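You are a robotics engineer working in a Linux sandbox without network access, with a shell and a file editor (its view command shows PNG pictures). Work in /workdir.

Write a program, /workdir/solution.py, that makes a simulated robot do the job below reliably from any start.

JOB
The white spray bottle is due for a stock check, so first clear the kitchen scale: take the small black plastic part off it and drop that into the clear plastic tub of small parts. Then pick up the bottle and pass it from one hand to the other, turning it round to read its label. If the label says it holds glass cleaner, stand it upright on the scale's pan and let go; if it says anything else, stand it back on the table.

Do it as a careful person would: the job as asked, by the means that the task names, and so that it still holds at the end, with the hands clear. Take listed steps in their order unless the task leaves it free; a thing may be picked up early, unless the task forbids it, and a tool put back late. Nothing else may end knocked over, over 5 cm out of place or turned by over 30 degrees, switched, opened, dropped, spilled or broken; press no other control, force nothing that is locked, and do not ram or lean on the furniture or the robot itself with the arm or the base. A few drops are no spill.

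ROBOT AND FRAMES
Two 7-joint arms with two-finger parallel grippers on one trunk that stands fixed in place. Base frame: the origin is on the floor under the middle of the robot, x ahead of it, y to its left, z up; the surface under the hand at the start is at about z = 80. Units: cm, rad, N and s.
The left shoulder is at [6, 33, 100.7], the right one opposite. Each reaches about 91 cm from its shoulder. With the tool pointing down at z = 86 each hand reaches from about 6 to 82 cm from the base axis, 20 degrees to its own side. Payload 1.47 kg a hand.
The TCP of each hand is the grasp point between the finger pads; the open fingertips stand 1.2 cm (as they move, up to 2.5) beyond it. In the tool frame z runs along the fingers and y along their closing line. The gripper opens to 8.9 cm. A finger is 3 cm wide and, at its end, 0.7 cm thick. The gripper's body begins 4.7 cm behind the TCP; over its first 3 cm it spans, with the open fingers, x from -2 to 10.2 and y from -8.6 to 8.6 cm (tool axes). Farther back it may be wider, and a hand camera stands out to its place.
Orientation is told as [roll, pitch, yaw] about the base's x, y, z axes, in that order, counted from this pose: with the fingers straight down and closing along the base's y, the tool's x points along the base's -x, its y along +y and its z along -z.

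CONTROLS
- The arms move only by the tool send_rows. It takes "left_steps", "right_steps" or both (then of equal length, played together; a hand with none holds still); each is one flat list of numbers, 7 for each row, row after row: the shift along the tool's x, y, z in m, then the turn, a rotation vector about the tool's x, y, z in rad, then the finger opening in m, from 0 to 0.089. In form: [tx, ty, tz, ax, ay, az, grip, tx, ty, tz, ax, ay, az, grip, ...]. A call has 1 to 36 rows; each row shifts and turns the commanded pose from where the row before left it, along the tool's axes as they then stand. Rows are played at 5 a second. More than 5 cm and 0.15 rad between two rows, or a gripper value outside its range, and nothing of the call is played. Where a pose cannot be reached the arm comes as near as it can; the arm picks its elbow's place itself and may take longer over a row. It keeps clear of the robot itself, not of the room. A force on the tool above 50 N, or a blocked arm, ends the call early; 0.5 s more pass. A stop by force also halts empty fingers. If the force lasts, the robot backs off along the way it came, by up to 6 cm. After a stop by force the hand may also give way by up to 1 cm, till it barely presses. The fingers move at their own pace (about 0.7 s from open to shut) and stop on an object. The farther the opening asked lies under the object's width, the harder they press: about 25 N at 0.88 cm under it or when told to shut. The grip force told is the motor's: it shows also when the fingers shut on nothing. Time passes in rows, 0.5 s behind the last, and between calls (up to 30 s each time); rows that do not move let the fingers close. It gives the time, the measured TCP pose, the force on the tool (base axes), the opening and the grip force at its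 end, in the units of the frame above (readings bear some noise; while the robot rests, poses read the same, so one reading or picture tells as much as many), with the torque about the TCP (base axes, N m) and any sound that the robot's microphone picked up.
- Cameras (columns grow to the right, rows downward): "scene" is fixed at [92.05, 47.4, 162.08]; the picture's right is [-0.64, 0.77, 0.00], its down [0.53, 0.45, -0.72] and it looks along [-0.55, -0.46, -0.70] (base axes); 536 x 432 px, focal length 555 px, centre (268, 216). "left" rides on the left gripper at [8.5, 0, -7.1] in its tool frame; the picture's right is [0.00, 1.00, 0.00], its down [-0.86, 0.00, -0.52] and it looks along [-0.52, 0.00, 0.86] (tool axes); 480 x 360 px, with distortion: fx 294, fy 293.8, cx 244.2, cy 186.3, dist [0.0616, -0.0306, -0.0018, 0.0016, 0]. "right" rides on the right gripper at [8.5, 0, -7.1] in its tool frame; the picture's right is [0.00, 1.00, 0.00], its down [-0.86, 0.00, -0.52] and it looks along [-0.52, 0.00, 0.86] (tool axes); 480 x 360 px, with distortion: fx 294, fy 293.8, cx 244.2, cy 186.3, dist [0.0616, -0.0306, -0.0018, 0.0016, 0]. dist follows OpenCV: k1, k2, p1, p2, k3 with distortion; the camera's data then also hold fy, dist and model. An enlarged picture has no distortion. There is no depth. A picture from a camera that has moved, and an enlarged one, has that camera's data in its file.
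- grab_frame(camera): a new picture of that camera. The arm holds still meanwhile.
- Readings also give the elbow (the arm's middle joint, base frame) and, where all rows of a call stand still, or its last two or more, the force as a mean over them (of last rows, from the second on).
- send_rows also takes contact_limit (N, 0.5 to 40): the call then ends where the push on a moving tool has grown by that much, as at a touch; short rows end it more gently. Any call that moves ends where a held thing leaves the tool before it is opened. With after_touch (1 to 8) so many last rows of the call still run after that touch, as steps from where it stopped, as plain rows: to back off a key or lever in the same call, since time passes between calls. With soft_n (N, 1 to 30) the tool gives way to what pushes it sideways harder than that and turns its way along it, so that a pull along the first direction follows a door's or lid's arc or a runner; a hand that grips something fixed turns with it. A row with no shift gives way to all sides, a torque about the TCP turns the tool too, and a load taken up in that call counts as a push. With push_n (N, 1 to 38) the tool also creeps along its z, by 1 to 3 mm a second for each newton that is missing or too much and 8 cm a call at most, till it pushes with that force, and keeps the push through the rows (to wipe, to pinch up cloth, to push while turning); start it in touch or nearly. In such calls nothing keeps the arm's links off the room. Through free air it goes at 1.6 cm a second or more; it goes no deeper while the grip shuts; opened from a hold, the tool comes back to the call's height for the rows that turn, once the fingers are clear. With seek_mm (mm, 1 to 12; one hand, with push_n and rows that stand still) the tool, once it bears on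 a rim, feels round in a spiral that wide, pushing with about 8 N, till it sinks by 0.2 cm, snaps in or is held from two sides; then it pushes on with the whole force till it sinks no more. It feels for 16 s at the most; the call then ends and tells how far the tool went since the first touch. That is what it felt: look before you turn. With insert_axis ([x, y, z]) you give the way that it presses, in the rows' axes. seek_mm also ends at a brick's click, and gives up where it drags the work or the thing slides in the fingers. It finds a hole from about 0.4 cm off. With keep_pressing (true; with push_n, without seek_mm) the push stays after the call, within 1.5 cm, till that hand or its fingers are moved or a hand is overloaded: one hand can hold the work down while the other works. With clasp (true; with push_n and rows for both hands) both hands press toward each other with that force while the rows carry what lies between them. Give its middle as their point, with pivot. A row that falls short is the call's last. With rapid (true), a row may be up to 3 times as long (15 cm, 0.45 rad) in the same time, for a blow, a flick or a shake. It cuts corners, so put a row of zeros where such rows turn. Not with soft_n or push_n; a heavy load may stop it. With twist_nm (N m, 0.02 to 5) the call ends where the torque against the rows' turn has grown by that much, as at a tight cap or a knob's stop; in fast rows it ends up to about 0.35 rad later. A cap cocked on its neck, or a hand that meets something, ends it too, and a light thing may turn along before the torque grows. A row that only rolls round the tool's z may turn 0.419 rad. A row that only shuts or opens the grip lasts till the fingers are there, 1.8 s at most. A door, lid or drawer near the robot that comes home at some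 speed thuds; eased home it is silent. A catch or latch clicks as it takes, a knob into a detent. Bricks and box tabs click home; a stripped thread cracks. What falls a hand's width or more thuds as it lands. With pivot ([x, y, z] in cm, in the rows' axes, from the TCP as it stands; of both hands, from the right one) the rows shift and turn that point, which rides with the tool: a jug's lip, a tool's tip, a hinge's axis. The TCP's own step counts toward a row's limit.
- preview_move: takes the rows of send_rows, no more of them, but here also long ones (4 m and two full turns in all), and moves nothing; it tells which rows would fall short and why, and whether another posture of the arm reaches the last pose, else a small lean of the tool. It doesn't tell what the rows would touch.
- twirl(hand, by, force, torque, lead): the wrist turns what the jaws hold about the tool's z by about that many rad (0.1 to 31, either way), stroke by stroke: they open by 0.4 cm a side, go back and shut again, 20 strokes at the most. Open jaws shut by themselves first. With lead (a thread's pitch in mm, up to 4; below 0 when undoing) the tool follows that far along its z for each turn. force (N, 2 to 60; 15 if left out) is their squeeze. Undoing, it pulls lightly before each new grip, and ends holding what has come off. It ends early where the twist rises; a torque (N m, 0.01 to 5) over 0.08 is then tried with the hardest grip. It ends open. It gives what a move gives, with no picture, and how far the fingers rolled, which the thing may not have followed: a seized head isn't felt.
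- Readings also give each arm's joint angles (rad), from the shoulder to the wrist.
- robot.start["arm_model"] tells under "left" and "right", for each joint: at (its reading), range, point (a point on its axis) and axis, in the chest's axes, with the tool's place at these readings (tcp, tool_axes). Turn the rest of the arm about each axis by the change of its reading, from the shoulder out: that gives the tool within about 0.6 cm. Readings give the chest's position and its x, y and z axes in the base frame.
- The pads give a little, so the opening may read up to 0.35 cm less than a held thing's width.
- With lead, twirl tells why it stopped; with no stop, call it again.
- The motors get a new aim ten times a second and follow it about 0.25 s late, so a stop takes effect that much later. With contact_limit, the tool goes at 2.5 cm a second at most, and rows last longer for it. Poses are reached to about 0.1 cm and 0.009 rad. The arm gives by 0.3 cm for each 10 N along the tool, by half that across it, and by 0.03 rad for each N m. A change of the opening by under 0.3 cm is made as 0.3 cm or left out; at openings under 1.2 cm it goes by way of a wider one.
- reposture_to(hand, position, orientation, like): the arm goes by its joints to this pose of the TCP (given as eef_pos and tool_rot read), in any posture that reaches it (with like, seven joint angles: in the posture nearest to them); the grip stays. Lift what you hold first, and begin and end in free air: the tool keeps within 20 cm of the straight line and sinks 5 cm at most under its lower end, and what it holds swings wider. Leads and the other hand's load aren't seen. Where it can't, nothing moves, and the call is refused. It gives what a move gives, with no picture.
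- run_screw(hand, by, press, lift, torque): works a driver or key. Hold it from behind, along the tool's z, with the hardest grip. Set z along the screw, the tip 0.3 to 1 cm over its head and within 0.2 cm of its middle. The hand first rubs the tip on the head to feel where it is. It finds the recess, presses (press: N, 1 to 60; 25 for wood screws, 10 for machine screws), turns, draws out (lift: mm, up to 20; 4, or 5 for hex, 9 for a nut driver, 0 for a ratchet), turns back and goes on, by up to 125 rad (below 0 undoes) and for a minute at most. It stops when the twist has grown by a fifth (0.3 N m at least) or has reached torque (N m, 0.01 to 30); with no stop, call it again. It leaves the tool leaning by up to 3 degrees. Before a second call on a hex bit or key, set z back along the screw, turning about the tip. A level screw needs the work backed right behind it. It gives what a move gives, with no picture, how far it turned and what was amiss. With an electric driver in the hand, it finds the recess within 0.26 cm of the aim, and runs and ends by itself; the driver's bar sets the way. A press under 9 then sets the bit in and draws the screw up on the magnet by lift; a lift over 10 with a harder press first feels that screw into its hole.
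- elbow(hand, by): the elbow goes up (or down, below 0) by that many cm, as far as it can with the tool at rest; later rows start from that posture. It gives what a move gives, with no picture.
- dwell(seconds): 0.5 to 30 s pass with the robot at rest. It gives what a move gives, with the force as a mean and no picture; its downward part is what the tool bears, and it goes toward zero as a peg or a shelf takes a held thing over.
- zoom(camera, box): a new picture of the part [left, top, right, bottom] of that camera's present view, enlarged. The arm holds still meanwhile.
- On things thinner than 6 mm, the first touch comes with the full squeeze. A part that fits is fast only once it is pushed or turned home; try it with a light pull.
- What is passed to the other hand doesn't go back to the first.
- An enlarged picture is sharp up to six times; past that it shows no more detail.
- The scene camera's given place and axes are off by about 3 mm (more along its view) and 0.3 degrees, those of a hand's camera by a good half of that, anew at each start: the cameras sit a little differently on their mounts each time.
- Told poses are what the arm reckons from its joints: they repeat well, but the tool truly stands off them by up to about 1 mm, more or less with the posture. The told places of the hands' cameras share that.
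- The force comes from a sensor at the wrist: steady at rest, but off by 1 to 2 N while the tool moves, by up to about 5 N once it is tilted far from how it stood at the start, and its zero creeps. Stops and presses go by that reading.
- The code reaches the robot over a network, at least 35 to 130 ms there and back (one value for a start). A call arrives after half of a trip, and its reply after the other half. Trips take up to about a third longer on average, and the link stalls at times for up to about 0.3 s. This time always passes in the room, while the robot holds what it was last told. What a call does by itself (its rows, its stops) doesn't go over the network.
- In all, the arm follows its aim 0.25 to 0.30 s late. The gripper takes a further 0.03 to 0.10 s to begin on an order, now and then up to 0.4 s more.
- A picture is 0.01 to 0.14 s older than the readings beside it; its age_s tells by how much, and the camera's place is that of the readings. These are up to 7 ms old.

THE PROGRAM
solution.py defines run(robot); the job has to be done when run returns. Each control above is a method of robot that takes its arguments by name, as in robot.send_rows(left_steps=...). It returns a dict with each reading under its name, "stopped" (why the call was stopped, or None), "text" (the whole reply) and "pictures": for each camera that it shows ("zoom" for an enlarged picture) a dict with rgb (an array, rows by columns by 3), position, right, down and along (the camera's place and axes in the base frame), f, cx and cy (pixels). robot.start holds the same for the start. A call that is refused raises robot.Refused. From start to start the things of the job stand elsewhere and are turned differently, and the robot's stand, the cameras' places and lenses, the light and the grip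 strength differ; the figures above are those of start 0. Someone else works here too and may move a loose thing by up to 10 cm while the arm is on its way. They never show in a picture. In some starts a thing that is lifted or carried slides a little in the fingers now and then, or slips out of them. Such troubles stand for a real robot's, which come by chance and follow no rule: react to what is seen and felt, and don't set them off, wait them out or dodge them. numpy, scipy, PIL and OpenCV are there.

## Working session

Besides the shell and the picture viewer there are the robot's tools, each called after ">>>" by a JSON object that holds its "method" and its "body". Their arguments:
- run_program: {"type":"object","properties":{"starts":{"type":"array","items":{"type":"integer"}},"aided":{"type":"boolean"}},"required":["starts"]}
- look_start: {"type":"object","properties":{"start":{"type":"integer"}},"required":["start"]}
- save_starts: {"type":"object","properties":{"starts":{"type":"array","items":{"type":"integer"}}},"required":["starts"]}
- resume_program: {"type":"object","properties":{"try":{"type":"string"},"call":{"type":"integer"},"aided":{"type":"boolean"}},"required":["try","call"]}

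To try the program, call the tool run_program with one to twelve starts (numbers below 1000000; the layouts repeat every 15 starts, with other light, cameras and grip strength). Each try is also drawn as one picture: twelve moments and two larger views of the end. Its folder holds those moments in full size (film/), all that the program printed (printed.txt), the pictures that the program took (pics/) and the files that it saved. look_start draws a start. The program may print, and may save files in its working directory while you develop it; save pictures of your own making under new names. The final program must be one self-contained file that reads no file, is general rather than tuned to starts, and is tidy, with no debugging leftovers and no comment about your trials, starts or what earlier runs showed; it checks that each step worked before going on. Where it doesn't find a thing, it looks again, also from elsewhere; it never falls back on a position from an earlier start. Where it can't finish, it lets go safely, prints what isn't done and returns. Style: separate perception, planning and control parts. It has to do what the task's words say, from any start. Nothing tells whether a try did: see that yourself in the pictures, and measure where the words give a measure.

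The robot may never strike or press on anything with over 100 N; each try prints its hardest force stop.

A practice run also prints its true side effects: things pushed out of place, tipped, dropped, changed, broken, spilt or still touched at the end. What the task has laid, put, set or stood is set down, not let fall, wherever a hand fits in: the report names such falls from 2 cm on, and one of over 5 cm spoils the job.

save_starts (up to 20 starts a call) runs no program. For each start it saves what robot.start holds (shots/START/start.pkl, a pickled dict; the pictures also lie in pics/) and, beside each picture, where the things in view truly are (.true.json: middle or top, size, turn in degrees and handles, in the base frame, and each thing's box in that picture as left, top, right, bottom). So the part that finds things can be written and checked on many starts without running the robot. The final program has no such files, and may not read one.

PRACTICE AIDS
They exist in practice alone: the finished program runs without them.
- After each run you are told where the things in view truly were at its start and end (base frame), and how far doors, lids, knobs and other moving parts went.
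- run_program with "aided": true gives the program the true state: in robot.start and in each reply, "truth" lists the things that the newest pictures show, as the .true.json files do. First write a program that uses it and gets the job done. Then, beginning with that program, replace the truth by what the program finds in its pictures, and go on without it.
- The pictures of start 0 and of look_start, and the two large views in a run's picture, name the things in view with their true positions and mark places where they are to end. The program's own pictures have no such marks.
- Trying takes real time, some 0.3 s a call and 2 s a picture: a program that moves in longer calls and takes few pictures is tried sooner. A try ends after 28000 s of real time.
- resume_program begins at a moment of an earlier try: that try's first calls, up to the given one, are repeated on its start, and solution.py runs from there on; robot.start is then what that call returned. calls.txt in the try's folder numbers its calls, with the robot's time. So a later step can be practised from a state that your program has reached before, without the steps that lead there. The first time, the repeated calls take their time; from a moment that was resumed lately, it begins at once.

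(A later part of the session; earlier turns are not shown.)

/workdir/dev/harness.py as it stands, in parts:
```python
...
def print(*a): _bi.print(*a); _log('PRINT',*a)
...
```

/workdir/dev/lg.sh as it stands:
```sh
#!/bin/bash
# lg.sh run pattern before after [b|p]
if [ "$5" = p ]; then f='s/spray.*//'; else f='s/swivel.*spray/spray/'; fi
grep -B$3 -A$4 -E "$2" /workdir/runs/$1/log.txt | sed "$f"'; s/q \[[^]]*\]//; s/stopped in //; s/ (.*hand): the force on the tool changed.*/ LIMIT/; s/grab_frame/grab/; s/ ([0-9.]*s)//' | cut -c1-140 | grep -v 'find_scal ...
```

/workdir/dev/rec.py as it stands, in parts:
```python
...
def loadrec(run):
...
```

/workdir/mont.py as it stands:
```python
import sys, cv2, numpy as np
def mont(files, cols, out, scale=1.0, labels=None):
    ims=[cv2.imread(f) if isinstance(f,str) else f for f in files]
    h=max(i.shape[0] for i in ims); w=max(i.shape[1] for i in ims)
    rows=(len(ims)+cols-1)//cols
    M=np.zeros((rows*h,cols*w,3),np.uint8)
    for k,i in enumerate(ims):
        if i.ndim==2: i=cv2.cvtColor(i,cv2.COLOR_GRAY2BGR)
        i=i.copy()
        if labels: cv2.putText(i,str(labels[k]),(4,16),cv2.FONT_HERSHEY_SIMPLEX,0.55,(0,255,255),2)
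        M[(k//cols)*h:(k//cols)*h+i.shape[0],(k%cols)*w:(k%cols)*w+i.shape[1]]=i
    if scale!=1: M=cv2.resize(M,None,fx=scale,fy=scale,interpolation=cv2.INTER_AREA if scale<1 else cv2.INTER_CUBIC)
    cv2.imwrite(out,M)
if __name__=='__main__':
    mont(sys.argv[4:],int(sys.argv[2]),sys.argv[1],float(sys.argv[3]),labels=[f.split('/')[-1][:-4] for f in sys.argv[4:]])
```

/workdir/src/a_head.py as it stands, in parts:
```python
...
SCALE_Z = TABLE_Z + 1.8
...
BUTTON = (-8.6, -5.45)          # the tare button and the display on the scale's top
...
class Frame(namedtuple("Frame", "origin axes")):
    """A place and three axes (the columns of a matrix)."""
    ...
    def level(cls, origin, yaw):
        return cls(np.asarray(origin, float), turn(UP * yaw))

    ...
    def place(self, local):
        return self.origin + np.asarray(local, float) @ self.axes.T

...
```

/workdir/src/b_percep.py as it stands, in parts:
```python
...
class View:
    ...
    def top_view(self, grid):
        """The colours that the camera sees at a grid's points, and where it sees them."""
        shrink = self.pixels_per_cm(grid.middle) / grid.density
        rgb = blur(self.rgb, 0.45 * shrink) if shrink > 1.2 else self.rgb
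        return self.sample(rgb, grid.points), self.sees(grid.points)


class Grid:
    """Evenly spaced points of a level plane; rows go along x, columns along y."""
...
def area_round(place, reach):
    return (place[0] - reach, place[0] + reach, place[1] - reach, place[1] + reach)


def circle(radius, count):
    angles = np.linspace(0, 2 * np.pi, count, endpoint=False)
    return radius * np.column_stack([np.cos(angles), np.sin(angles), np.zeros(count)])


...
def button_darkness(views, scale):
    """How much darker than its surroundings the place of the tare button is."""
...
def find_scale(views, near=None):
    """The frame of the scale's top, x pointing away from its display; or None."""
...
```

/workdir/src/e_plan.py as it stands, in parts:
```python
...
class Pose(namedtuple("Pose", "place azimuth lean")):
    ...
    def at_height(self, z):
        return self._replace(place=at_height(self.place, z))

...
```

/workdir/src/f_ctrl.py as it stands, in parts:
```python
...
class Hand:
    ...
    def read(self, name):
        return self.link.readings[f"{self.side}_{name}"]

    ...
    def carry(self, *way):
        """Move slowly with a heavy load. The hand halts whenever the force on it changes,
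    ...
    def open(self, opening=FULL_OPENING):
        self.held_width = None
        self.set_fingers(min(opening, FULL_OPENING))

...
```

>>> {"method": "run_program", "body": {"starts": [66,67,68,69,70,71,72,73,74,75], "aided": true}}

```text
start 66: the program ran to its end; ended at 141 s after 71 calls; force stops 0; side effects: none; picture: runs/020_start66/film.png
truly, at the start (base frame, cm): swivel housing middle [43.5, -22.0, 82.9], turned -80.0 degrees; plastic tub middle [74.2, 2.3, 82.4], turned -137.0 degrees; spray bottle middle [42.7, 33.0, 93.5], turned 78.0 degrees; kitchen scale pan top [49.8, -15.0, 81.8], turned -90.0 degrees; spray bottle trigger middle [42.0, 29.4, 102.5], turned to -0.0 degrees (shut 0.0, open 20.0); kitchen scale tare button middle [39.4, -20.5, 81.9], slid to -0.0 (shut 0.0, open 0.2); cross-head terminal screw middle [62.3, -35.6, 82.8], turned to 0.0 degrees (shut 0.0, open 340.0); slotted terminal screw middle [62.7, -32.4, 82.8], turned to 0.0 degrees (shut 0.0, open 340.0); rechargeable battery middle [60.8, 22.6, 82.8], turned -15.0 degrees; rechargeable battery middle [61.0, 24.8, 82.8], turned -38.0 degrees; rechargeable battery middle [61.1, 26.9, 82.8], turned -61.0 degrees; kitchen scale middle [48.0, -15.0, 80.9], turned -90.0 degrees; rechargeable battery middle [61.3, 29.1, 82.8], turned -84.0 degrees; terminal block middle [62.5, -34.0, 81.3], turned -97.0 degrees; rechargeable battery middle [61.4, 31.2, 82.8], turned -107.0 degrees; battery rack middle [61.2, 28.0, 80.8], turned -94.0 degrees
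truly, at the end (base frame, cm): swivel housing middle [75.9, 3.3, 81.5], turned -69.0 degrees; plastic tub middle [74.2, 2.3, 82.4], turned -137.0 degrees; spray bottle middle [45.5, -14.2, 95.3], turned -91.0 degrees; kitchen scale pan top [49.8, -15.0, 81.8], turned -90.0 degrees; kitchen scale tare button middle [39.4, -20.5, 81.9], slid to -0.0 (shut 0.0, open 0.2); terminal block middle [62.5, -34.0, 81.3], turned -97.0 degrees; kitchen scale middle [48.0, -15.0, 80.9], turned -90.0 degrees; spray bottle trigger middle [45.6, -10.5, 104.3], turned to -0.0 degrees (shut 0.0, open 20.0); cleaning brush middle [61.5, -48.0, 81.7], turned -78.0 degrees; radio board middle [63.5, -21.5, 80.9], turned -114.0 degrees; lid middle [71.0, -45.0, 84.7], turned -120.0 degrees; stripped cable end middle [73.1, -30.7, 82.0], turned -70.0 degrees; flux jar middle [71.0, -45.0, 82.5], turned -120.0 degrees; lamp driver board middle [62.5, -11.0, 80.9], turned -71.0 degrees; cable lug block middle [74.0, -33.0, 81.2], turned -70.0 degrees; sooted glass fuse middle [69.6, -15.8, 80.3], turned -55.0 degrees
truly, parts that move: spray bottle trigger turns from 0 (shut) to 20 (open) degrees: -0 at the start, -0 to -0 on the way, -0 at the end; kitchen scale tare button slides from 0 (shut) to 2 (open) mm: -0 at the start, -0 to -0 on the way, -0 at the end; cross-head terminal screw turns from 0 (shut) to 340 (open) degrees: 0 at the start, 0 to 0 on the way, 0 at the end; slotted terminal screw turns from 0 (shut) to 340 (open) degrees: 0 at the start, 0 to 0 on the way, 0 at the end; bit case lid turns from 0 (shut) to 150 (open) degrees: -0 at the start, -0 to -0 on the way, -0 at the end; bit case latch turns from 0 (shut) to 75 (open) degrees: 0 at the start, 0 to 0 on the way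, 0 at the end
The black part is in the tub.
The bottle is passed over. Its label says GLASS CLEANER.
The bottle stands on the scale.

start 67: the program ran to its end; ended at 147 s after 79 calls; force stops 0; side effects: none; picture: runs/020_start67/film.png
truly, at the start (base frame, cm): swivel housing middle [40.0, -14.1, 82.9], turned 13.0 degrees; plastic tub middle [69.2, 2.3, 82.4], turned -137.0 degrees; spray bottle middle [34.9, 11.8, 93.5], turned -84.0 degrees; kitchen scale pan top [44.8, -15.0, 81.8], turned -90.0 degrees; spray bottle trigger middle [34.5, 15.5, 102.5], turned to -0.0 degrees (shut 0.0, open 20.0); kitchen scale tare button middle [34.4, -20.5, 81.9], slid to -0.0 (shut 0.0, open 0.2); kitchen scale middle [43.0, -15.0, 80.9], turned -90.0 degrees; rechargeable battery middle [55.8, 22.6, 82.8], turned -15.0 degrees; rechargeable battery middle [56.0, 24.8, 82.8], turned -38.0 degrees; rechargeable battery middle [56.1, 26.9, 82.8], turned -61.0 degrees; rechargeable battery middle [56.3, 29.1, 82.8], turned -84.0 degrees; repair form pad middle [57.9, 12.6, 80.3], turned -97.0 degrees; rechargeable battery middle [56.4, 31.2, 82.8], turned -107.0 degrees; battery rack middle [56.2, 28.0, 80.8], turned -94.0 degrees; rechargeable battery middle [56.6, 33.4, 82.8], turned -130.0 degrees; radio board middle [58.5, -21.5, 80.9], turned -114.0 degrees
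truly, at the end (base frame, cm): swivel housing middle [70.7, 3.3, 81.5], turned 21.0 degrees; plastic tub middle [69.2, 2.3, 82.4], turned -137.0 degrees; spray bottle middle [45.9, -15.0, 95.3], turned -88.0 degrees; kitchen scale pan top [44.8, -15.0, 81.8], turned -90.0 degrees; terminal block middle [57.5, -34.0, 81.3], turned -97.0 degrees; kitchen scale tare button middle [34.4, -20.5, 81.9], slid to -0.0 (shut 0.0, open 0.2); cleaning brush middle [56.5, -48.0, 81.7], turned -78.0 degrees; radio board middle [58.5, -21.5, 80.9], turned -114.0 degrees; kitchen scale middle [43.0, -15.0, 80.9], turned -90.0 degrees; spray bottle trigger middle [45.7, -11.3, 104.3], turned to -0.0 degrees (shut 0.0, open 20.0); lid middle [66.0, -45.0, 84.7], turned -120.0 degrees; flux jar middle [66.0, -45.0, 82.5], turned -120.0 degrees; cable lug block middle [69.0, -33.0, 81.2], turned -70.0 degrees; lamp driver board middle [57.5, -11.0, 80.9], turned -71.0 degrees; sooted glass fuse middle [64.6, -15.8, 80.3], turned -55.0 degrees; test lead middle [76.3, -51.5, 80.5]
truly, parts that move: spray bottle trigger turns from 0 (shut) to 20 (open) degrees: -0 at the start, -0 to -0 on the way, -0 at the end; kitchen scale tare button slides from 0 (shut) to 2 (open) mm: -0 at the start, -0 to -0 on the way, -0 at the end; slotted terminal screw turns from 0 (shut) to 340 (open) degrees: 0 at the start, 0 to 0 on the way, 0 at the end; cross-head terminal screw turns from 0 (shut) to 340 (open) degrees: 0 at the start, 0 to 0 on the way, 0 at the end; pouch zip slides from 0 (shut) to 110 (open) mm: 0 at the start, 0 to 0 on the way, 0 at the end; bit case lid turns from 0 (shut) to 150 (open) degrees: -0 at the start, -0 to -0 on the way, -0 at the end; tool pouch lid turns from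 0 (shut) to 160 (open) degrees: -0 at the start, -0 to -0 on the way, -0 at the end
The black part is not between the fingers; looking again.
The black part is in the tub.
The bottle is passed over. Its label says GLASS CLEANER.
The bottle stands on the scale.

start 68: the program ran to its end; ended at 134 s after 70 calls; force stops 0; side effects: none; picture: runs/020_start68/film.png
truly, at the start (base frame, cm): swivel housing middle [52.5, -16.0, 82.9], turned -179.0 degrees; plastic tub middle [79.2, 2.3, 82.4], turned -137.0 degrees; spray bottle middle [51.0, 29.2, 93.5], turned -128.0 degrees; kitchen scale pan top [54.8, -15.0, 81.8], turned -90.0 degrees; spray bottle trigger middle [53.2, 32.1, 102.5], turned to -0.0 degrees (shut 0.0, open 20.0); kitchen scale tare button middle [44.4, -20.5, 81.9], slid to -0.0 (shut 0.0, open 0.2); kitchen scale middle [53.0, -15.0, 80.9], turned -90.0 degrees
truly, at the end (base frame, cm): swivel housing middle [80.5, 3.5, 81.5], turned -151.0 degrees; plastic tub middle [79.2, 2.3, 82.4], turned -137.0 degrees; spray bottle middle [54.9, -14.9, 95.3], turned -91.0 degrees; kitchen scale pan top [54.8, -15.0, 81.8], turned -90.0 degrees; terminal block middle [67.5, -34.0, 81.3], turned -97.0 degrees; kitchen scale tare button middle [44.4, -20.5, 81.9], slid to -0.0 (shut 0.0, open 0.2); cleaning brush middle [66.5, -48.0, 81.7], turned -78.0 degrees; radio board middle [68.5, -21.5, 80.9], turned -114.0 degrees; kitchen scale middle [53.0, -15.0, 80.9], turned -90.0 degrees; spray bottle trigger middle [54.9, -11.3, 104.3], turned to -0.0 degrees (shut 0.0, open 20.0); lid middle [76.0, -45.0, 84.7], turned -120.0 degrees; stripped cable end middle [78.1, -30.7, 82.0], turned -70.0 degrees; flux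 jar middle [76.0, -45.0, 82.5], turned -120.0 degrees; cable lug block middle [79.0, -33.0, 81.2], turned -70.0 degrees; lamp driver board middle [67.5, -11.0, 80.9], turned -71.0 degrees; sooted glass fuse middle [74.6, -15.8, 80.3], turned -55.0 degrees
truly, parts that move: spray bottle trigger turns from 0 (shut) to 20 (open) degrees: -0 at the start, -0 to -0 on the way, -0 at the end; kitchen scale tare button slides from 0 (shut) to 2 (open) mm: -0 at the start, -0 to -0 on the way, -0 at the end; slotted terminal screw turns from 0 (shut) to 340 (open) degrees: 0 at the start, 0 to 0 on the way, 0 at the end; cross-head terminal screw turns from 0 (shut) to 340 (open) degrees: 0 at the start, 0 to 0 on the way, 0 at the end; bit case lid turns from 0 (shut) to 150 (open) degrees: -0 at the start, -0 to -0 on the way, -0 at the end; bit case latch turns from 0 (shut) to 75 (open) degrees: 0 at the start, 0 to 0 on the way, 0 at the end
The black part is in the tub.
The bottle is passed over. Its label says GLASS CLEANER.
The bottle stands on the scale.

start 69: the program ran to its end; ended at 136 s after 74 calls; force stops 0; side effects: none; picture: runs/020_start69/film.png
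truly, at the start (base frame, cm): swivel housing middle [54.7, -24.4, 82.9], turned -87.0 degrees; plastic tub middle [74.2, -2.7, 82.4], turned -137.0 degrees; spray bottle middle [37.0, 12.1, 93.5], turned -48.0 degrees; kitchen scale pan top [49.8, -20.0, 81.8], turned -90.0 degrees; rechargeable battery middle [60.8, 17.6, 82.8], turned -15.0 degrees; rechargeable battery middle [61.0, 19.8, 82.8], turned -38.0 degrees; repair form pad middle [62.9, 7.6, 80.3], turned -97.0 degrees; rechargeable battery middle [61.1, 21.9, 82.8], turned -61.0 degrees; kitchen scale tare button middle [39.4, -25.5, 81.9], slid to -0.0 (shut 0.0, open 0.2); rechargeable battery middle [61.3, 24.1, 82.8], turned -84.0 degrees; rechargeable battery middle [61.4, 26.2, 82.8], turned -107.0 degrees; battery rack middle [61.2, 23.0, 80.8], turned -94.0 degrees; rechargeable battery middle [61.6, 28.3, 82.8], turned -130.0 degrees; kitchen scale middle [48.0, -20.0, 80.9], turned -90.0 degrees; coil spring middle [74.5, -3.7, 80.8], turned 179.0 degrees; hinge cap middle [74.7, -5.2, 80.9], turned -145.0 degrees
truly, at the end (base frame, cm): swivel housing middle [75.7, -1.6, 81.5], turned -73.0 degrees; plastic tub middle [74.2, -2.7, 82.4], turned -137.0 degrees; spray bottle middle [49.7, -20.4, 95.3], turned -94.0 degrees; kitchen scale pan top [49.8, -20.0, 81.8], turned -90.0 degrees; terminal block middle [62.5, -39.0, 81.3], turned -97.0 degrees; kitchen scale tare button middle [39.4, -25.5, 81.9], slid to -0.0 (shut 0.0, open 0.2); cleaning brush middle [61.5, -53.0, 81.7], turned -78.0 degrees; radio board middle [63.5, -26.5, 80.9], turned -114.0 degrees; kitchen scale middle [48.0, -20.0, 80.9], turned -90.0 degrees; spray bottle trigger middle [49.9, -16.8, 104.3], turned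 to -0.0 degrees (shut 0.0, open 20.0); lid middle [71.0, -50.0, 84.7], turned -120.0 degrees; stripped cable end middle [73.1, -35.7, 82.0], turned -70.0 degrees; flux jar middle [71.0, -50.0, 82.5], turned -120.0 degrees; cable lug block middle [74.0, -38.0, 81.2], turned -70.0 degrees; lamp driver board middle [62.5, -16.0, 80.9], turned -71.0 degrees; sooted glass fuse middle [69.6, -20.8, 80.3], turned -55.0 degrees
truly, parts that move: kitchen scale tare button slides from 0 (shut) to 2 (open) mm: -0 at the start, -0 to -0 on the way, -0 at the end; slotted terminal screw turns from 0 (shut) to 340 (open) degrees: 0 at the start, 0 to 0 on the way, 0 at the end; cross-head terminal screw turns from 0 (shut) to 340 (open) degrees: 0 at the start, 0 to 0 on the way, 0 at the end; spray bottle trigger turns from 0 (shut) to 20 (open) degrees: -0 at the start, -0 to -0 on the way, -0 at the end; pouch zip slides from 0 (shut) to 110 (open) mm: 0 at the start, 0 to 0 on the way, 0 at the end; bit case lid turns from 0 (shut) to 150 (open) degrees: -0 at the start, -0 to -0 on the way, -0 at the end; bit case latch turns from 0 (shut) to 75 (open) degrees: 0 at the start, 0 to 0 on the way, 0 at the end
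The black part is in the tub.
The bottle is passed over. Its label says GLASS CLEANER.
The bottle stands on the scale.

start 70: the program ran to its end; ended at 148 s after 71 calls; force stops 0; side effects: none; picture: runs/020_start70/film.png
truly, at the start (base frame, cm): swivel housing middle [44.2, -19.4, 82.9], turned -62.0 degrees; plastic tub middle [74.2, -2.7, 82.4], turned -137.0 degrees; spray bottle middle [47.0, 11.1, 93.5], turned 92.0 degrees; kitchen scale pan top [49.8, -20.0, 81.8], turned -90.0 degrees; spray bottle trigger middle [47.1, 7.5, 102.5], turned to -0.0 degrees (shut 0.0, open 20.0); kitchen scale tare button middle [39.4, -25.5, 81.9], slid to -0.0 (shut 0.0, open 0.2); kitchen scale middle [48.0, -20.0, 80.9], turned -90.0 degrees; rechargeable battery middle [60.8, 17.6, 82.8], turned -15.0 degrees; rechargeable battery middle [61.0, 19.8, 82.8], turned -38.0 degrees; rechargeable battery middle [61.1, 21.9, 82.8], turned -61.0 degrees; rechargeable battery middle [61.3, 24.1, 82.8], turned -84.0 degrees; rechargeable battery middle [61.4, 26.2, 82.8], turned -107.0 degrees; repair form pad middle [62.9, 7.6, 80.3], turned -97.0 degrees; battery rack middle [61.2, 23.0, 80.8], turned -94.0 degrees; rechargeable battery middle [61.6, 28.3, 82.8], turned -130.0 degrees
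truly, at the end (base frame, cm): swivel housing middle [75.8, -1.8, 81.5], turned -71.0 degrees; plastic tub middle [74.2, -2.7, 82.4], turned -137.0 degrees; spray bottle middle [45.4, -19.8, 95.3], turned -90.0 degrees; kitchen scale pan top [49.8, -20.0, 81.8], turned -90.0 degrees; kitchen scale tare button middle [39.4, -25.5, 81.9], slid to -0.0 (shut 0.0, open 0.2); terminal block middle [62.5, -39.0, 81.3], turned -97.0 degrees; kitchen scale middle [48.0, -20.0, 80.9], turned -90.0 degrees; spray bottle trigger middle [45.4, -16.1, 104.3], turned to -0.0 degrees (shut 0.0, open 20.0); cleaning brush middle [61.5, -53.0, 81.7], turned -78.0 degrees; radio board middle [63.5, -26.5, 80.9], turned -114.0 degrees; lid middle [71.0, -50.0, 84.7], turned -120.0 degrees; stripped cable end middle [73.1, -35.7, 82.0], turned -70.0 degrees; flux jar middle [71.0, -50.0, 82.5], turned -120.0 degrees; lamp driver board middle [62.5, -16.0, 80.9], turned -71.0 degrees; cable lug block middle [74.0, -38.0, 81.2], turned -70.0 degrees; sooted glass fuse middle [69.6, -20.8, 80.3], turned -55.0 degrees
truly, parts that move: spray bottle trigger turns from 0 (shut) to 20 (open) degrees: -0 at the start, -0 to -0 on the way, -0 at the end; kitchen scale tare button slides from 0 (shut) to 2 (open) mm: -0 at the start, -0 to -0 on the way, -0 at the end; slotted terminal screw turns from 0 (shut) to 340 (open) degrees: 0 at the start, 0 to 0 on the way, 0 at the end; cross-head terminal screw turns from 0 (shut) to 340 (open) degrees: 0 at the start, 0 to 0 on the way, 0 at the end; bit case lid turns from 0 (shut) to 150 (open) degrees: -0 at the start, -0 to -0 on the way, -0 at the end
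The black part is in the tub.
The bottle is passed over. Its label says GLASS CLEANER.
The bottle stands on the scale.

start 71: the program ran to its end; ended at 134 s after 71 calls; force stops 0; side effects: none; picture: runs/020_start71/film.png
truly, at the start (base frame, cm): swivel housing middle [51.7, -25.2, 82.9], turned -56.0 degrees; plastic tub middle [74.2, -2.7, 82.4], turned -137.0 degrees; spray bottle middle [50.4, 8.6, 93.5], turned -28.0 degrees; kitchen scale pan top [49.8, -20.0, 81.8], turned -90.0 degrees; spray bottle trigger middle [47.1, 10.3, 102.5], turned to -0.0 degrees (shut 0.0, open 20.0); kitchen scale tare button middle [39.4, -25.5, 81.9], slid to -0.0 (shut 0.0, open 0.2); kitchen scale middle [48.0, -20.0, 80.9], turned -90.0 degrees; rechargeable battery middle [60.8, 17.6, 82.8], turned -15.0 degrees; rechargeable battery middle [61.0, 19.8, 82.8], turned -38.0 degrees; rechargeable battery middle [61.1, 21.9, 82.8], turned -61.0 degrees
truly, at the end (base frame, cm): swivel housing middle [75.8, -2.0, 81.5], turned -54.0 degrees; plastic tub middle [74.2, -2.7, 82.4], turned -137.0 degrees; spray bottle middle [49.7, -19.8, 95.3], turned -90.0 degrees; kitchen scale pan top [49.8, -20.0, 81.8], turned -90.0 degrees; cross-head terminal screw middle [62.3, -40.6, 82.8], turned to 0.0 degrees (shut 0.0, open 340.0); slotted terminal screw middle [62.7, -37.4, 82.8], turned to 0.0 degrees (shut 0.0, open 340.0); terminal block middle [62.5, -39.0, 81.3], turned -97.0 degrees; kitchen scale tare button middle [39.4, -25.5, 81.9], slid to -0.0 (shut 0.0, open 0.2); kitchen scale middle [48.0, -20.0, 80.9], turned -90.0 degrees; cleaning brush middle [61.5, -53.0, 81.7], turned -78.0 degrees; radio board middle [63.5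, -26.5, 80.9], turned -114.0 degrees; spray bottle trigger middle [49.7, -16.1, 104.3], turned to -0.0 degrees (shut 0.0, open 20.0); lid middle [71.0, -50.0, 84.7], turned -120.0 degrees; flux jar middle [71.0, -50.0, 82.5], turned -120.0 degrees; cable lug block middle [74.0, -38.0, 81.2], turned -70.0 degrees; lamp driver board middle [62.5, -16.0, 80.9], turned -71.0 degrees
truly, parts that move: spray bottle trigger turns from 0 (shut) to 20 (open) degrees: -0 at the start, -0 to -0 on the way, -0 at the end; kitchen scale tare button slides from 0 (shut) to 2 (open) mm: -0 at the start, -0 to -0 on the way, -0 at the end; slotted terminal screw turns from 0 (shut) to 340 (open) degrees: 0 at the start, 0 to 0 on the way, 0 at the end; cross-head terminal screw turns from 0 (shut) to 340 (open) degrees: 0 at the start, 0 to 0 on the way, 0 at the end; pouch zip slides from 0 (shut) to 110 (open) mm: 0 at the start, 0 to 0 on the way, 0 at the end; bit case lid turns from 0 (shut) to 150 (open) degrees: -0 at the start, -0 to -0 on the way, -0 at the end; bit case latch turns from 0 (shut) to 75 (open) degrees: 0 at the start, 0 to 0 on the way, 0 at the end
The black part is in the tub.
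The bottle is passed over. Its label says GLASS CLEANER.
The bottle stands on the scale.

start 72: the program ran to its end; ended at 139 s after 80 calls; force stops 0; side effects: none; picture: runs/020_start72/film.png
truly, at the start (base frame, cm): swivel housing middle [54.3, -19.6, 82.9], turned 91.0 degrees; plastic tub middle [74.2, -2.7, 82.4], turned -137.0 degrees; spray bottle middle [38.9, 1.6, 93.5], turned -152.0 degrees; kitchen scale pan top [49.8, -20.0, 81.8], turned -90.0 degrees; spray bottle trigger middle [42.2, 3.3, 102.5], turned to -0.0 degrees (shut 0.0, open 20.0); kitchen scale tare button middle [39.4, -25.5, 81.9], slid to -0.0 (shut 0.0, open 0.2); kitchen scale middle [48.0, -20.0, 80.9], turned -90.0 degrees; rechargeable battery middle [60.8, 17.6, 82.8], turned -15.0 degrees; slotted terminal screw middle [62.7, -37.4, 82.8], turned to 0.0 degrees (shut 0.0, open 340.0); rechargeable battery middle [61.0, 19.8, 82.8], turned -38.0 degrees; radio board middle [63.5, -26.5, 80.9], turned -114.0 degrees; cross-head terminal screw middle [62.3, -40.6, 82.8], turned to 0.0 degrees (shut 0.0, open 340.0); rechargeable battery middle [61.1, 21.9, 82.8], turned -61.0 degrees; lamp driver board middle [62.5, -16.0, 80.9], turned -71.0 degrees; repair form pad middle [62.9, 7.6, 80.3], turned -97.0 degrees; terminal block middle [62.5, -39.0, 81.3], turned -97.0 degrees
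truly, at the end (base frame, cm): swivel housing middle [76.1, -1.4, 81.5], turned 60.0 degrees; plastic tub middle [74.2, -2.7, 82.4], turned -137.0 degrees; spray bottle middle [50.2, -19.5, 95.3], turned -92.0 degrees; kitchen scale pan top [49.8, -20.0, 81.8], turned -90.0 degrees; terminal block middle [62.5, -39.0, 81.3], turned -97.0 degrees; kitchen scale tare button middle [39.4, -25.5, 81.9], slid to -0.0 (shut 0.0, open 0.2); cleaning brush middle [61.5, -53.0, 81.7], turned -78.0 degrees; radio board middle [63.5, -26.5, 80.9], turned -114.0 degrees; kitchen scale middle [48.0, -20.0, 80.9], turned -90.0 degrees; spray bottle trigger middle [50.4, -15.8, 104.3], turned to -0.0 degrees (shut 0.0, open 20.0); lid middle [71.0, -50.0, 84.7], turned -120.0 degrees; stripped cable end middle [73.1, -35.7, 82.0], turned -70.0 degrees; flux jar middle [71.0, -50.0, 82.5], turned -120.0 degrees; cable lug block middle [74.0, -38.0, 81.2], turned -70.0 degrees; lamp driver board middle [62.5, -16.0, 80.9], turned -71.0 degrees; sooted glass fuse middle [69.6, -20.8, 80.3], turned -55.0 degrees
truly, parts that move: spray bottle trigger turns from 0 (shut) to 20 (open) degrees: -0 at the start, -0 to -0 on the way, -0 at the end; kitchen scale tare button slides from 0 (shut) to 2 (open) mm: -0 at the start, -0 to -0 on the way, -0 at the end; slotted terminal screw turns from 0 (shut) to 340 (open) degrees: 0 at the start, 0 to 0 on the way, 0 at the end; cross-head terminal screw turns from 0 (shut) to 340 (open) degrees: 0 at the start, 0 to 0 on the way, 0 at the end; pouch zip slides from 0 (shut) to 110 (open) mm: 0 at the start, 0 to 0 on the way, 0 at the end; bit case lid turns from 0 (shut) to 150 (open) degrees: -0 at the start, -0 to -0 on the way, -0 at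 the end
The black part is not between the fingers; looking again.
The black part is in the tub.
The bottle is passed over. Its label says GLASS CLEANER.
The bottle stands on the scale.

start 73: the program ran to its end; ended at 145 s after 81 calls; force stops 0; side effects: none; picture: runs/020_start73/film.png
truly, at the start (base frame, cm): swivel housing middle [53.2, -8.0, 82.9], turned 92.0 degrees; plastic tub middle [74.2, 7.3, 82.4], turned -137.0 degrees; spray bottle middle [48.0, 8.4, 93.5], turned -78.0 degrees; kitchen scale pan top [49.8, -10.0, 81.8], turned -90.0 degrees; spray bottle trigger middle [47.3, 12.0, 102.5], turned to -0.0 degrees (shut 0.0, open 20.0); kitchen scale tare button middle [39.4, -15.5, 81.9], slid to -0.0 (shut 0.0, open 0.2); kitchen scale middle [48.0, -10.0, 80.9], turned -90.0 degrees; rechargeable battery middle [60.8, 27.6, 82.8], turned -15.0 degrees; rechargeable battery middle [61.0, 29.8, 82.8], turned -38.0 degrees; repair form pad middle [62.9, 17.6, 80.3], turned -97.0 degrees; rechargeable battery middle [61.1, 31.9, 82.8], turned -61.0 degrees; rechargeable battery middle [61.3, 34.1, 82.8], turned -84.0 degrees; radio board middle [63.5, -16.5, 80.9], turned -114.0 degrees; slotted terminal screw middle [62.7, -27.4, 82.8], turned to 0.0 degrees (shut 0.0, open 340.0); lamp driver board middle [62.5, -6.0, 80.9], turned -71.0 degrees; battery rack middle [61.2, 33.0, 80.8], turned -94.0 degrees
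truly, at the end (base frame, cm): swivel housing middle [75.6, 9.1, 81.5], turned 94.0 degrees; plastic tub middle [74.2, 7.3, 82.4], turned -137.0 degrees; spray bottle middle [49.5, -9.9, 95.3], turned -90.0 degrees; terminal block middle [62.5, -29.0, 81.3], turned -97.0 degrees; kitchen scale tare button middle [39.4, -15.5, 81.9], slid to -0.0 (shut 0.0, open 0.2); cleaning brush middle [61.5, -43.0, 81.7], turned -78.0 degrees; kitchen scale middle [48.0, -10.0, 80.9], turned -90.0 degrees; radio board middle [63.5, -16.5, 80.9], turned -114.0 degrees; spray bottle trigger middle [49.5, -6.2, 104.3], turned to -0.0 degrees (shut 0.0, open 20.0); lid middle [71.0, -40.0, 84.7], turned -120.0 degrees; stripped cable end middle [73.1, -25.7, 82.0], turned -70.0 degrees; flux jar middle [71.0, -40.0, 82.5], turned -120.0 degrees; cable lug block middle [74.0, -28.0, 81.2], turned -70.0 degrees; lamp driver board middle [62.5, -6.0, 80.9], turned -71.0 degrees; sooted glass fuse middle [69.6, -10.8, 80.3], turned -55.0 degrees; test lead middle [81.3, -46.5, 80.5]
truly, parts that move: spray bottle trigger turns from 0 (shut) to 20 (open) degrees: -0 at the start, -0 to -0 on the way, -0 at the end; kitchen scale tare button slides from 0 (shut) to 2 (open) mm: -0 at the start, -0 to -0 on the way, -0 at the end; slotted terminal screw turns from 0 (shut) to 340 (open) degrees: 0 at the start, 0 to 0 on the way, 0 at the end; cross-head terminal screw turns from 0 (shut) to 340 (open) degrees: 0 at the start, 0 to 0 on the way, 0 at the end; pouch zip slides from 0 (shut) to 110 (open) mm: 0 at the start, 0 to 0 on the way, 0 at the end; bit case lid turns from 0 (shut) to 150 (open) degrees: -0 at the start, -0 to -0 on the way, -0 at the end
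The black part is not between the fingers; looking again.
The black part is in the tub.
The bottle is passed over. Its label says GLASS CLEANER.
The bottle stands on the scale.

start 74: the program ran to its end; ended at 149 s after 74 calls; force stops 0; side effects: none; picture: runs/020_start74/film.png
truly, at the start (base frame, cm): swivel housing middle [43.8, -12.7, 82.9], turned 108.0 degrees; plastic tub middle [74.2, 7.3, 82.4], turned -137.0 degrees; spray bottle middle [47.5, 20.2, 93.5], turned 133.0 degrees; kitchen scale pan top [49.8, -10.0, 81.8], turned -90.0 degrees; spray bottle trigger middle [50.0, 17.5, 102.5], turned to -0.0 degrees (shut 0.0, open 20.0); kitchen scale tare button middle [39.4, -15.5, 81.9], slid to -0.0 (shut 0.0, open 0.2); kitchen scale middle [48.0, -10.0, 80.9], turned -90.0 degrees; rechargeable battery middle [60.8, 27.6, 82.8], turned -15.0 degrees; rechargeable battery middle [61.0, 29.8, 82.8], turned -38.0 degrees; repair form pad middle [62.9, 17.6, 80.3], turned -97.0 degrees; rechargeable battery middle [61.1, 31.9, 82.8], turned -61.0 degrees; lamp driver board middle [62.5, -6.0, 80.9], turned -71.0 degrees; rechargeable battery middle [61.3, 34.1, 82.8], turned -84.0 degrees; radio board middle [63.5, -16.5, 80.9], turned -114.0 degrees; slotted terminal screw middle [62.7, -27.4, 82.8], turned to 0.0 degrees (shut 0.0, open 340.0); battery rack middle [61.2, 33.0, 80.8], turned -94.0 degrees
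truly, at the end (base frame, cm): swivel housing middle [76.1, 8.4, 81.5], turned 109.0 degrees; plastic tub middle [74.2, 7.3, 82.4], turned -137.0 degrees; spray bottle middle [49.5, -9.4, 95.3], turned -89.0 degrees; kitchen scale pan top [49.8, -10.0, 81.8], turned -90.0 degrees; terminal block middle [62.5, -29.0, 81.3], turned -97.0 degrees; kitchen scale tare button middle [39.4, -15.5, 81.9], slid to -0.0 (shut 0.0, open 0.2); kitchen scale middle [48.0, -10.0, 80.9], turned -90.0 degrees; cleaning brush middle [61.5, -43.0, 81.7], turned -78.0 degrees; radio board middle [63.5, -16.5, 80.9], turned -114.0 degrees; spray bottle trigger middle [49.4, -5.7, 104.3], turned to -0.0 degrees (shut 0.0, open 20.0); lid middle [71.0, -40.0, 84.7], turned -120.0 degrees; stripped cable end middle [73.1, -25.7, 82.0], turned -70.0 degrees; flux jar middle [71.0, -40.0, 82.5], turned -120.0 degrees; cable lug block middle [74.0, -28.0, 81.2], turned -70.0 degrees; lamp driver board middle [62.5, -6.0, 80.9], turned -71.0 degrees; sooted glass fuse middle [69.6, -10.8, 80.3], turned -55.0 degrees
truly, parts that move: spray bottle trigger turns from 0 (shut) to 20 (open) degrees: -0 at the start, -0 to -0 on the way, -0 at the end; kitchen scale tare button slides from 0 (shut) to 2 (open) mm: -0 at the start, -0 to -0 on the way, -0 at the end; slotted terminal screw turns from 0 (shut) to 340 (open) degrees: 0 at the start, 0 to 0 on the way, 0 at the end; cross-head terminal screw turns from 0 (shut) to 340 (open) degrees: 0 at the start, 0 to 0 on the way, 0 at the end; bit case lid turns from 0 (shut) to 150 (open) degrees: -0 at the start, -0 to -0 on the way, -0 at the end; bit case latch turns from 0 (shut) to 75 (open) degrees: 0 at the start, 0 to 0 on the way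, 0 at the end
The black part is in the tub.
The bottle is passed over. Its label says GLASS CLEANER.
The bottle stands on the scale.

start 75: the program ran to its end; ended at 157 s after 80 calls; force stops 0; side effects: none; picture: runs/020_start75/film.png
truly, at the start (base frame, cm): swivel housing middle [47.7, -18.8, 82.9], turned -74.0 degrees; plastic tub middle [74.2, 2.3, 82.4], turned -137.0 degrees; spray bottle middle [49.8, 29.1, 93.5], turned 121.0 degrees; kitchen scale pan top [49.8, -15.0, 81.8], turned -90.0 degrees; spray bottle trigger middle [51.7, 25.9, 102.5], turned to -0.0 degrees (shut 0.0, open 20.0); kitchen scale tare button middle [39.4, -20.5, 81.9], slid to -0.0 (shut 0.0, open 0.2); rechargeable battery middle [60.8, 22.6, 82.8], turned -15.0 degrees; kitchen scale middle [48.0, -15.0, 80.9], turned -90.0 degrees; rechargeable battery middle [61.0, 24.8, 82.8], turned -38.0 degrees; rechargeable battery middle [61.1, 26.9, 82.8], turned -61.0 degrees; rechargeable battery middle [61.3, 29.1, 82.8], turned -84.0 degrees; rechargeable battery middle [61.4, 31.2, 82.8], turned -107.0 degrees; battery rack middle [61.2, 28.0, 80.8], turned -94.0 degrees; repair form pad middle [62.9, 12.6, 80.3], turned -97.0 degrees; rechargeable battery middle [61.6, 33.3, 82.8], turned -130.0 degrees; lamp driver board middle [62.5, -11.0, 80.9], turned -71.0 degrees
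truly, at the end (base frame, cm): swivel housing middle [76.0, 2.9, 81.5], turned -89.0 degrees; plastic tub middle [74.2, 2.3, 82.4], turned -137.0 degrees; spray bottle middle [49.6, -14.8, 95.3], turned -91.0 degrees; kitchen scale pan top [49.8, -15.0, 81.8], turned -90.0 degrees; terminal block middle [62.5, -34.0, 81.3], turned -97.0 degrees; kitchen scale tare button middle [39.4, -20.5, 81.9], slid to -0.0 (shut 0.0, open 0.2); kitchen scale middle [48.0, -15.0, 80.9], turned -90.0 degrees; cleaning brush middle [61.5, -48.0, 81.7], turned -78.0 degrees; spray bottle trigger middle [49.6, -11.2, 104.3], turned to -0.0 degrees (shut 0.0, open 20.0); radio board middle [63.5, -21.5, 80.9], turned -114.0 degrees; lid middle [71.0, -45.0, 84.7], turned -120.0 degrees; stripped cable end middle [73.1, -30.7, 82.0], turned -70.0 degrees; flux jar middle [71.0, -45.0, 82.5], turned -120.0 degrees; cable lug block middle [74.0, -33.0, 81.2], turned -70.0 degrees; lamp driver board middle [62.5, -11.0, 80.9], turned -71.0 degrees; sooted glass fuse middle [69.6, -15.8, 80.3], turned -55.0 degrees
truly, parts that move: spray bottle trigger turns from 0 (shut) to 20 (open) degrees: -0 at the start, -0 to -0 on the way, -0 at the end; kitchen scale tare button slides from 0 (shut) to 2 (open) mm: -0 at the start, -0 to -0 on the way, -0 at the end; slotted terminal screw turns from 0 (shut) to 340 (open) degrees: 0 at the start, 0 to 0 on the way, 0 at the end; cross-head terminal screw turns from 0 (shut) to 340 (open) degrees: 0 at the start, 0 to 0 on the way, 0 at the end; bit case lid turns from 0 (shut) to 150 (open) degrees: -0 at the start, -0 to -0 on the way, -0 at the end; bit case latch turns from 0 (shut) to 75 (open) degrees: 0 at the start, 0 to 0 on the way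, 0 at the end
The black part is not between the fingers; looking again.
The black part is in the tub.
The bottle is passed over. Its label says GLASS CLEANER.
The bottle stands on the scale.
```

```bash
cd /workdir && for s in 66 70 67; do echo == $s; grep -E 'find_scale' runs/020_start$s/log.txt | cut -c1-100; done; for s in 67 72 73 75; do echo == $s; dev/lg.sh 020_start$s 'not between' 7 0 p; done
```

```text
== 66
   find_scale [ 47.9 -14.6  81.8] yaw -179.6 tilt 0.0 (1.0s)
   find_scale None (0.4s)
   find_scale [ 47.4 -14.4  81.8] yaw -178.7 tilt 0.0 (1.0s)
   find_scale [ 47.4 -14.5  81.8] yaw -178.7 tilt 0.0 (0.7s)
   find_scale [ 47.8 -14.7  81.8] yaw -179.6 tilt 0.0 (0.8s)
== 70
   find_scale [ 47.7 -19.3  81.8] yaw -179.6 tilt 0.0 (0.9s)
   find_scale None (0.4s)
   find_scale [ 47.3 -19.7  81.8] yaw 180.0 tilt 0.0 (0.6s)
   find_scale [ 47.7 -19.7  81.8] yaw 180.0 tilt 0.0 (1.8s)
   find_scale [ 47.7 -19.7  81.8] yaw -179.6 tilt 0.0 (0.7s)
== 67
   find_scale [ 43.3 -15.1  81.8] yaw 1.3 tilt 0.0 (1.1s)
   find_scale None (2.1s)
   find_scale None (2.4s)
   find_scale None (1.8s)
   find_scale [ 44.  -14.9  81.8] yaw -0.4 tilt 0.0 (0.9s)
   find_scale [ 43.8 -14.9  81.8] yaw -0.9 tilt 0.0 (0.7s)
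   find_scale [ 43.1 -14.9  81.8] yaw -0.4 tilt 0.0 (0.7s)
== 67
10 grab right view 4 swivel [40.0, -14.1, 82.9] 13.0 0 
   find_part_on_scale [ 40.1  -14.05  82.45]
11 send r t 22.2 [39.73, -14.29, 87.56]  F [-0.2, 0.3, 0.3] w 5.49 
12 send r t 24.2 [39.72, -14.3, 84.57]  F [0.2, 0.4, 0.4] w 5.49 
13 grab right view 5 swivel [48.8, -16.1, 82.9] 16.0 0 
   part_is_at False
PRINT The black part is not between the fingers; looking again.
== 72
10 grab right view 4 swivel [54.3, -19.6, 82.9] 91.0 0 
   find_scale [ 47.9 -19.9  81.8] yaw 0.0 tilt 0.0
   find_part_on_scale [ 54.3  -19.7   82.45]
11 send r t 22.0 [53.82, -19.85, 87.55]  F [-0.2, 0.0, 0.2] w 5.49 
12 send r t 23.8 [53.81, -19.87, 84.54]  F [-0.2, -0.3, 0.1] w 5.49 
13 grab right view 5 swivel [50.1, -16.6, 82.9] 79.0 0 
   part_is_at False
PRINT The black part is not between the fingers; looking again.
== 73
10 grab right view 4 swivel [53.2, -8.0, 82.9] 92.0 0 
   find_scale [ 48.  -10.4  81.8] yaw -0.4 tilt 0.0
   find_part_on_scale [53.2  -8.3  82.45]
11 send r t 20.1 [52.84, -8.75, 87.46]  F [0.1, 0.2, 0.2] w 5.47 
12 send r t 21.9 [52.87, -8.69, 84.52]  F [0.1, 0.1, 0.2] w 5.47 
13 grab right view 5 swivel [45.1, -8.3, 82.9] 93.0 0 
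   part_is_at False
PRINT The black part is not between the fingers; looking again.
== 75
9 grab right view 4 swivel [47.7, -18.8, 82.9] -74.0 0 
   find_scale [ 47.6 -15.2  81.8] yaw -0.4 tilt 0.0
   find_part_on_scale [ 47.7  -19.05  82.45]
10 send r t 18.2 [47.16, -19.31, 87.52]  F [0.1, 0.0, 0.2] w 5.47 
11 send r t 20.1 [47.26, -19.24, 84.62]  F [0.0, -0.2, 0.3] w 5.47 
12 grab right view 5 swivel [45.3, -13.2, 82.9] -73.0 0 
   part_is_at False
PRINT The black part is not between the fingers; looking again.
```

```bash
cd /workdir && cat > /tmp/t.py <<'E'
exec(open('/workdir/dev/rec.py').read())
ims=[]
for run in ['020_start66','020_start70','020_start68']:
    V,R=loadrec(run)
    n,a,k,t=[r for r in R if r[0]=='find_scale'][0]
    views=a[0]; sc=find_scale(views); tr=Frame.level(at_height(t['kitchen scale']['centre'],SCALE_Z),0.0)
    print(run,[[round(button_darkness([v],f),2) for v in views] for f in (sc,sc.carry(Frame.level(np.zeros(3),np.pi)))], sc.yaw)
    for v in views:
        g=Grid(area_round(tr.origin,13),SCALE_Z,12.0); rgb,seen=v.top_view(g); im=np.ascontiguousarray((rgb*(0.3+0.7*seen[...,None]))[...,::-1].astype(np.uint8))
        for f in (sc,sc.carry(Frame.level(np.zeros(3),np.pi))):
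            p=(f.place((*BUTTON,0))-g.points[0,0])[:2]*12
            cv2.circle(im,(int(p[1]),int(p[0])),18,(0,0,255),1)
        ims.append(im[:312,:312])
cv2.imwrite('view/a.png',np.vstack([np.hstack(ims[i:i+3]) for i in (0,3,6)]))
E
python /tmp/t.py
```

```text
020_start66 [[np.float32(-0.01), np.float32(-0.0), np.float32(0.0)], [np.float32(-0.64), 0.0, np.float32(0.48)]] -3.1340926535897937
020_start70 [[np.float32(0.0), np.float32(-0.02), np.float32(0.0)], [np.float32(-0.09), 0.0, np.float32(0.04)]] -3.1340926535897937
020_start68 [[0.5, 0.0, 0.5], [np.float32(0.01), np.float32(0.01), np.float32(0.0)]] 0.0
```

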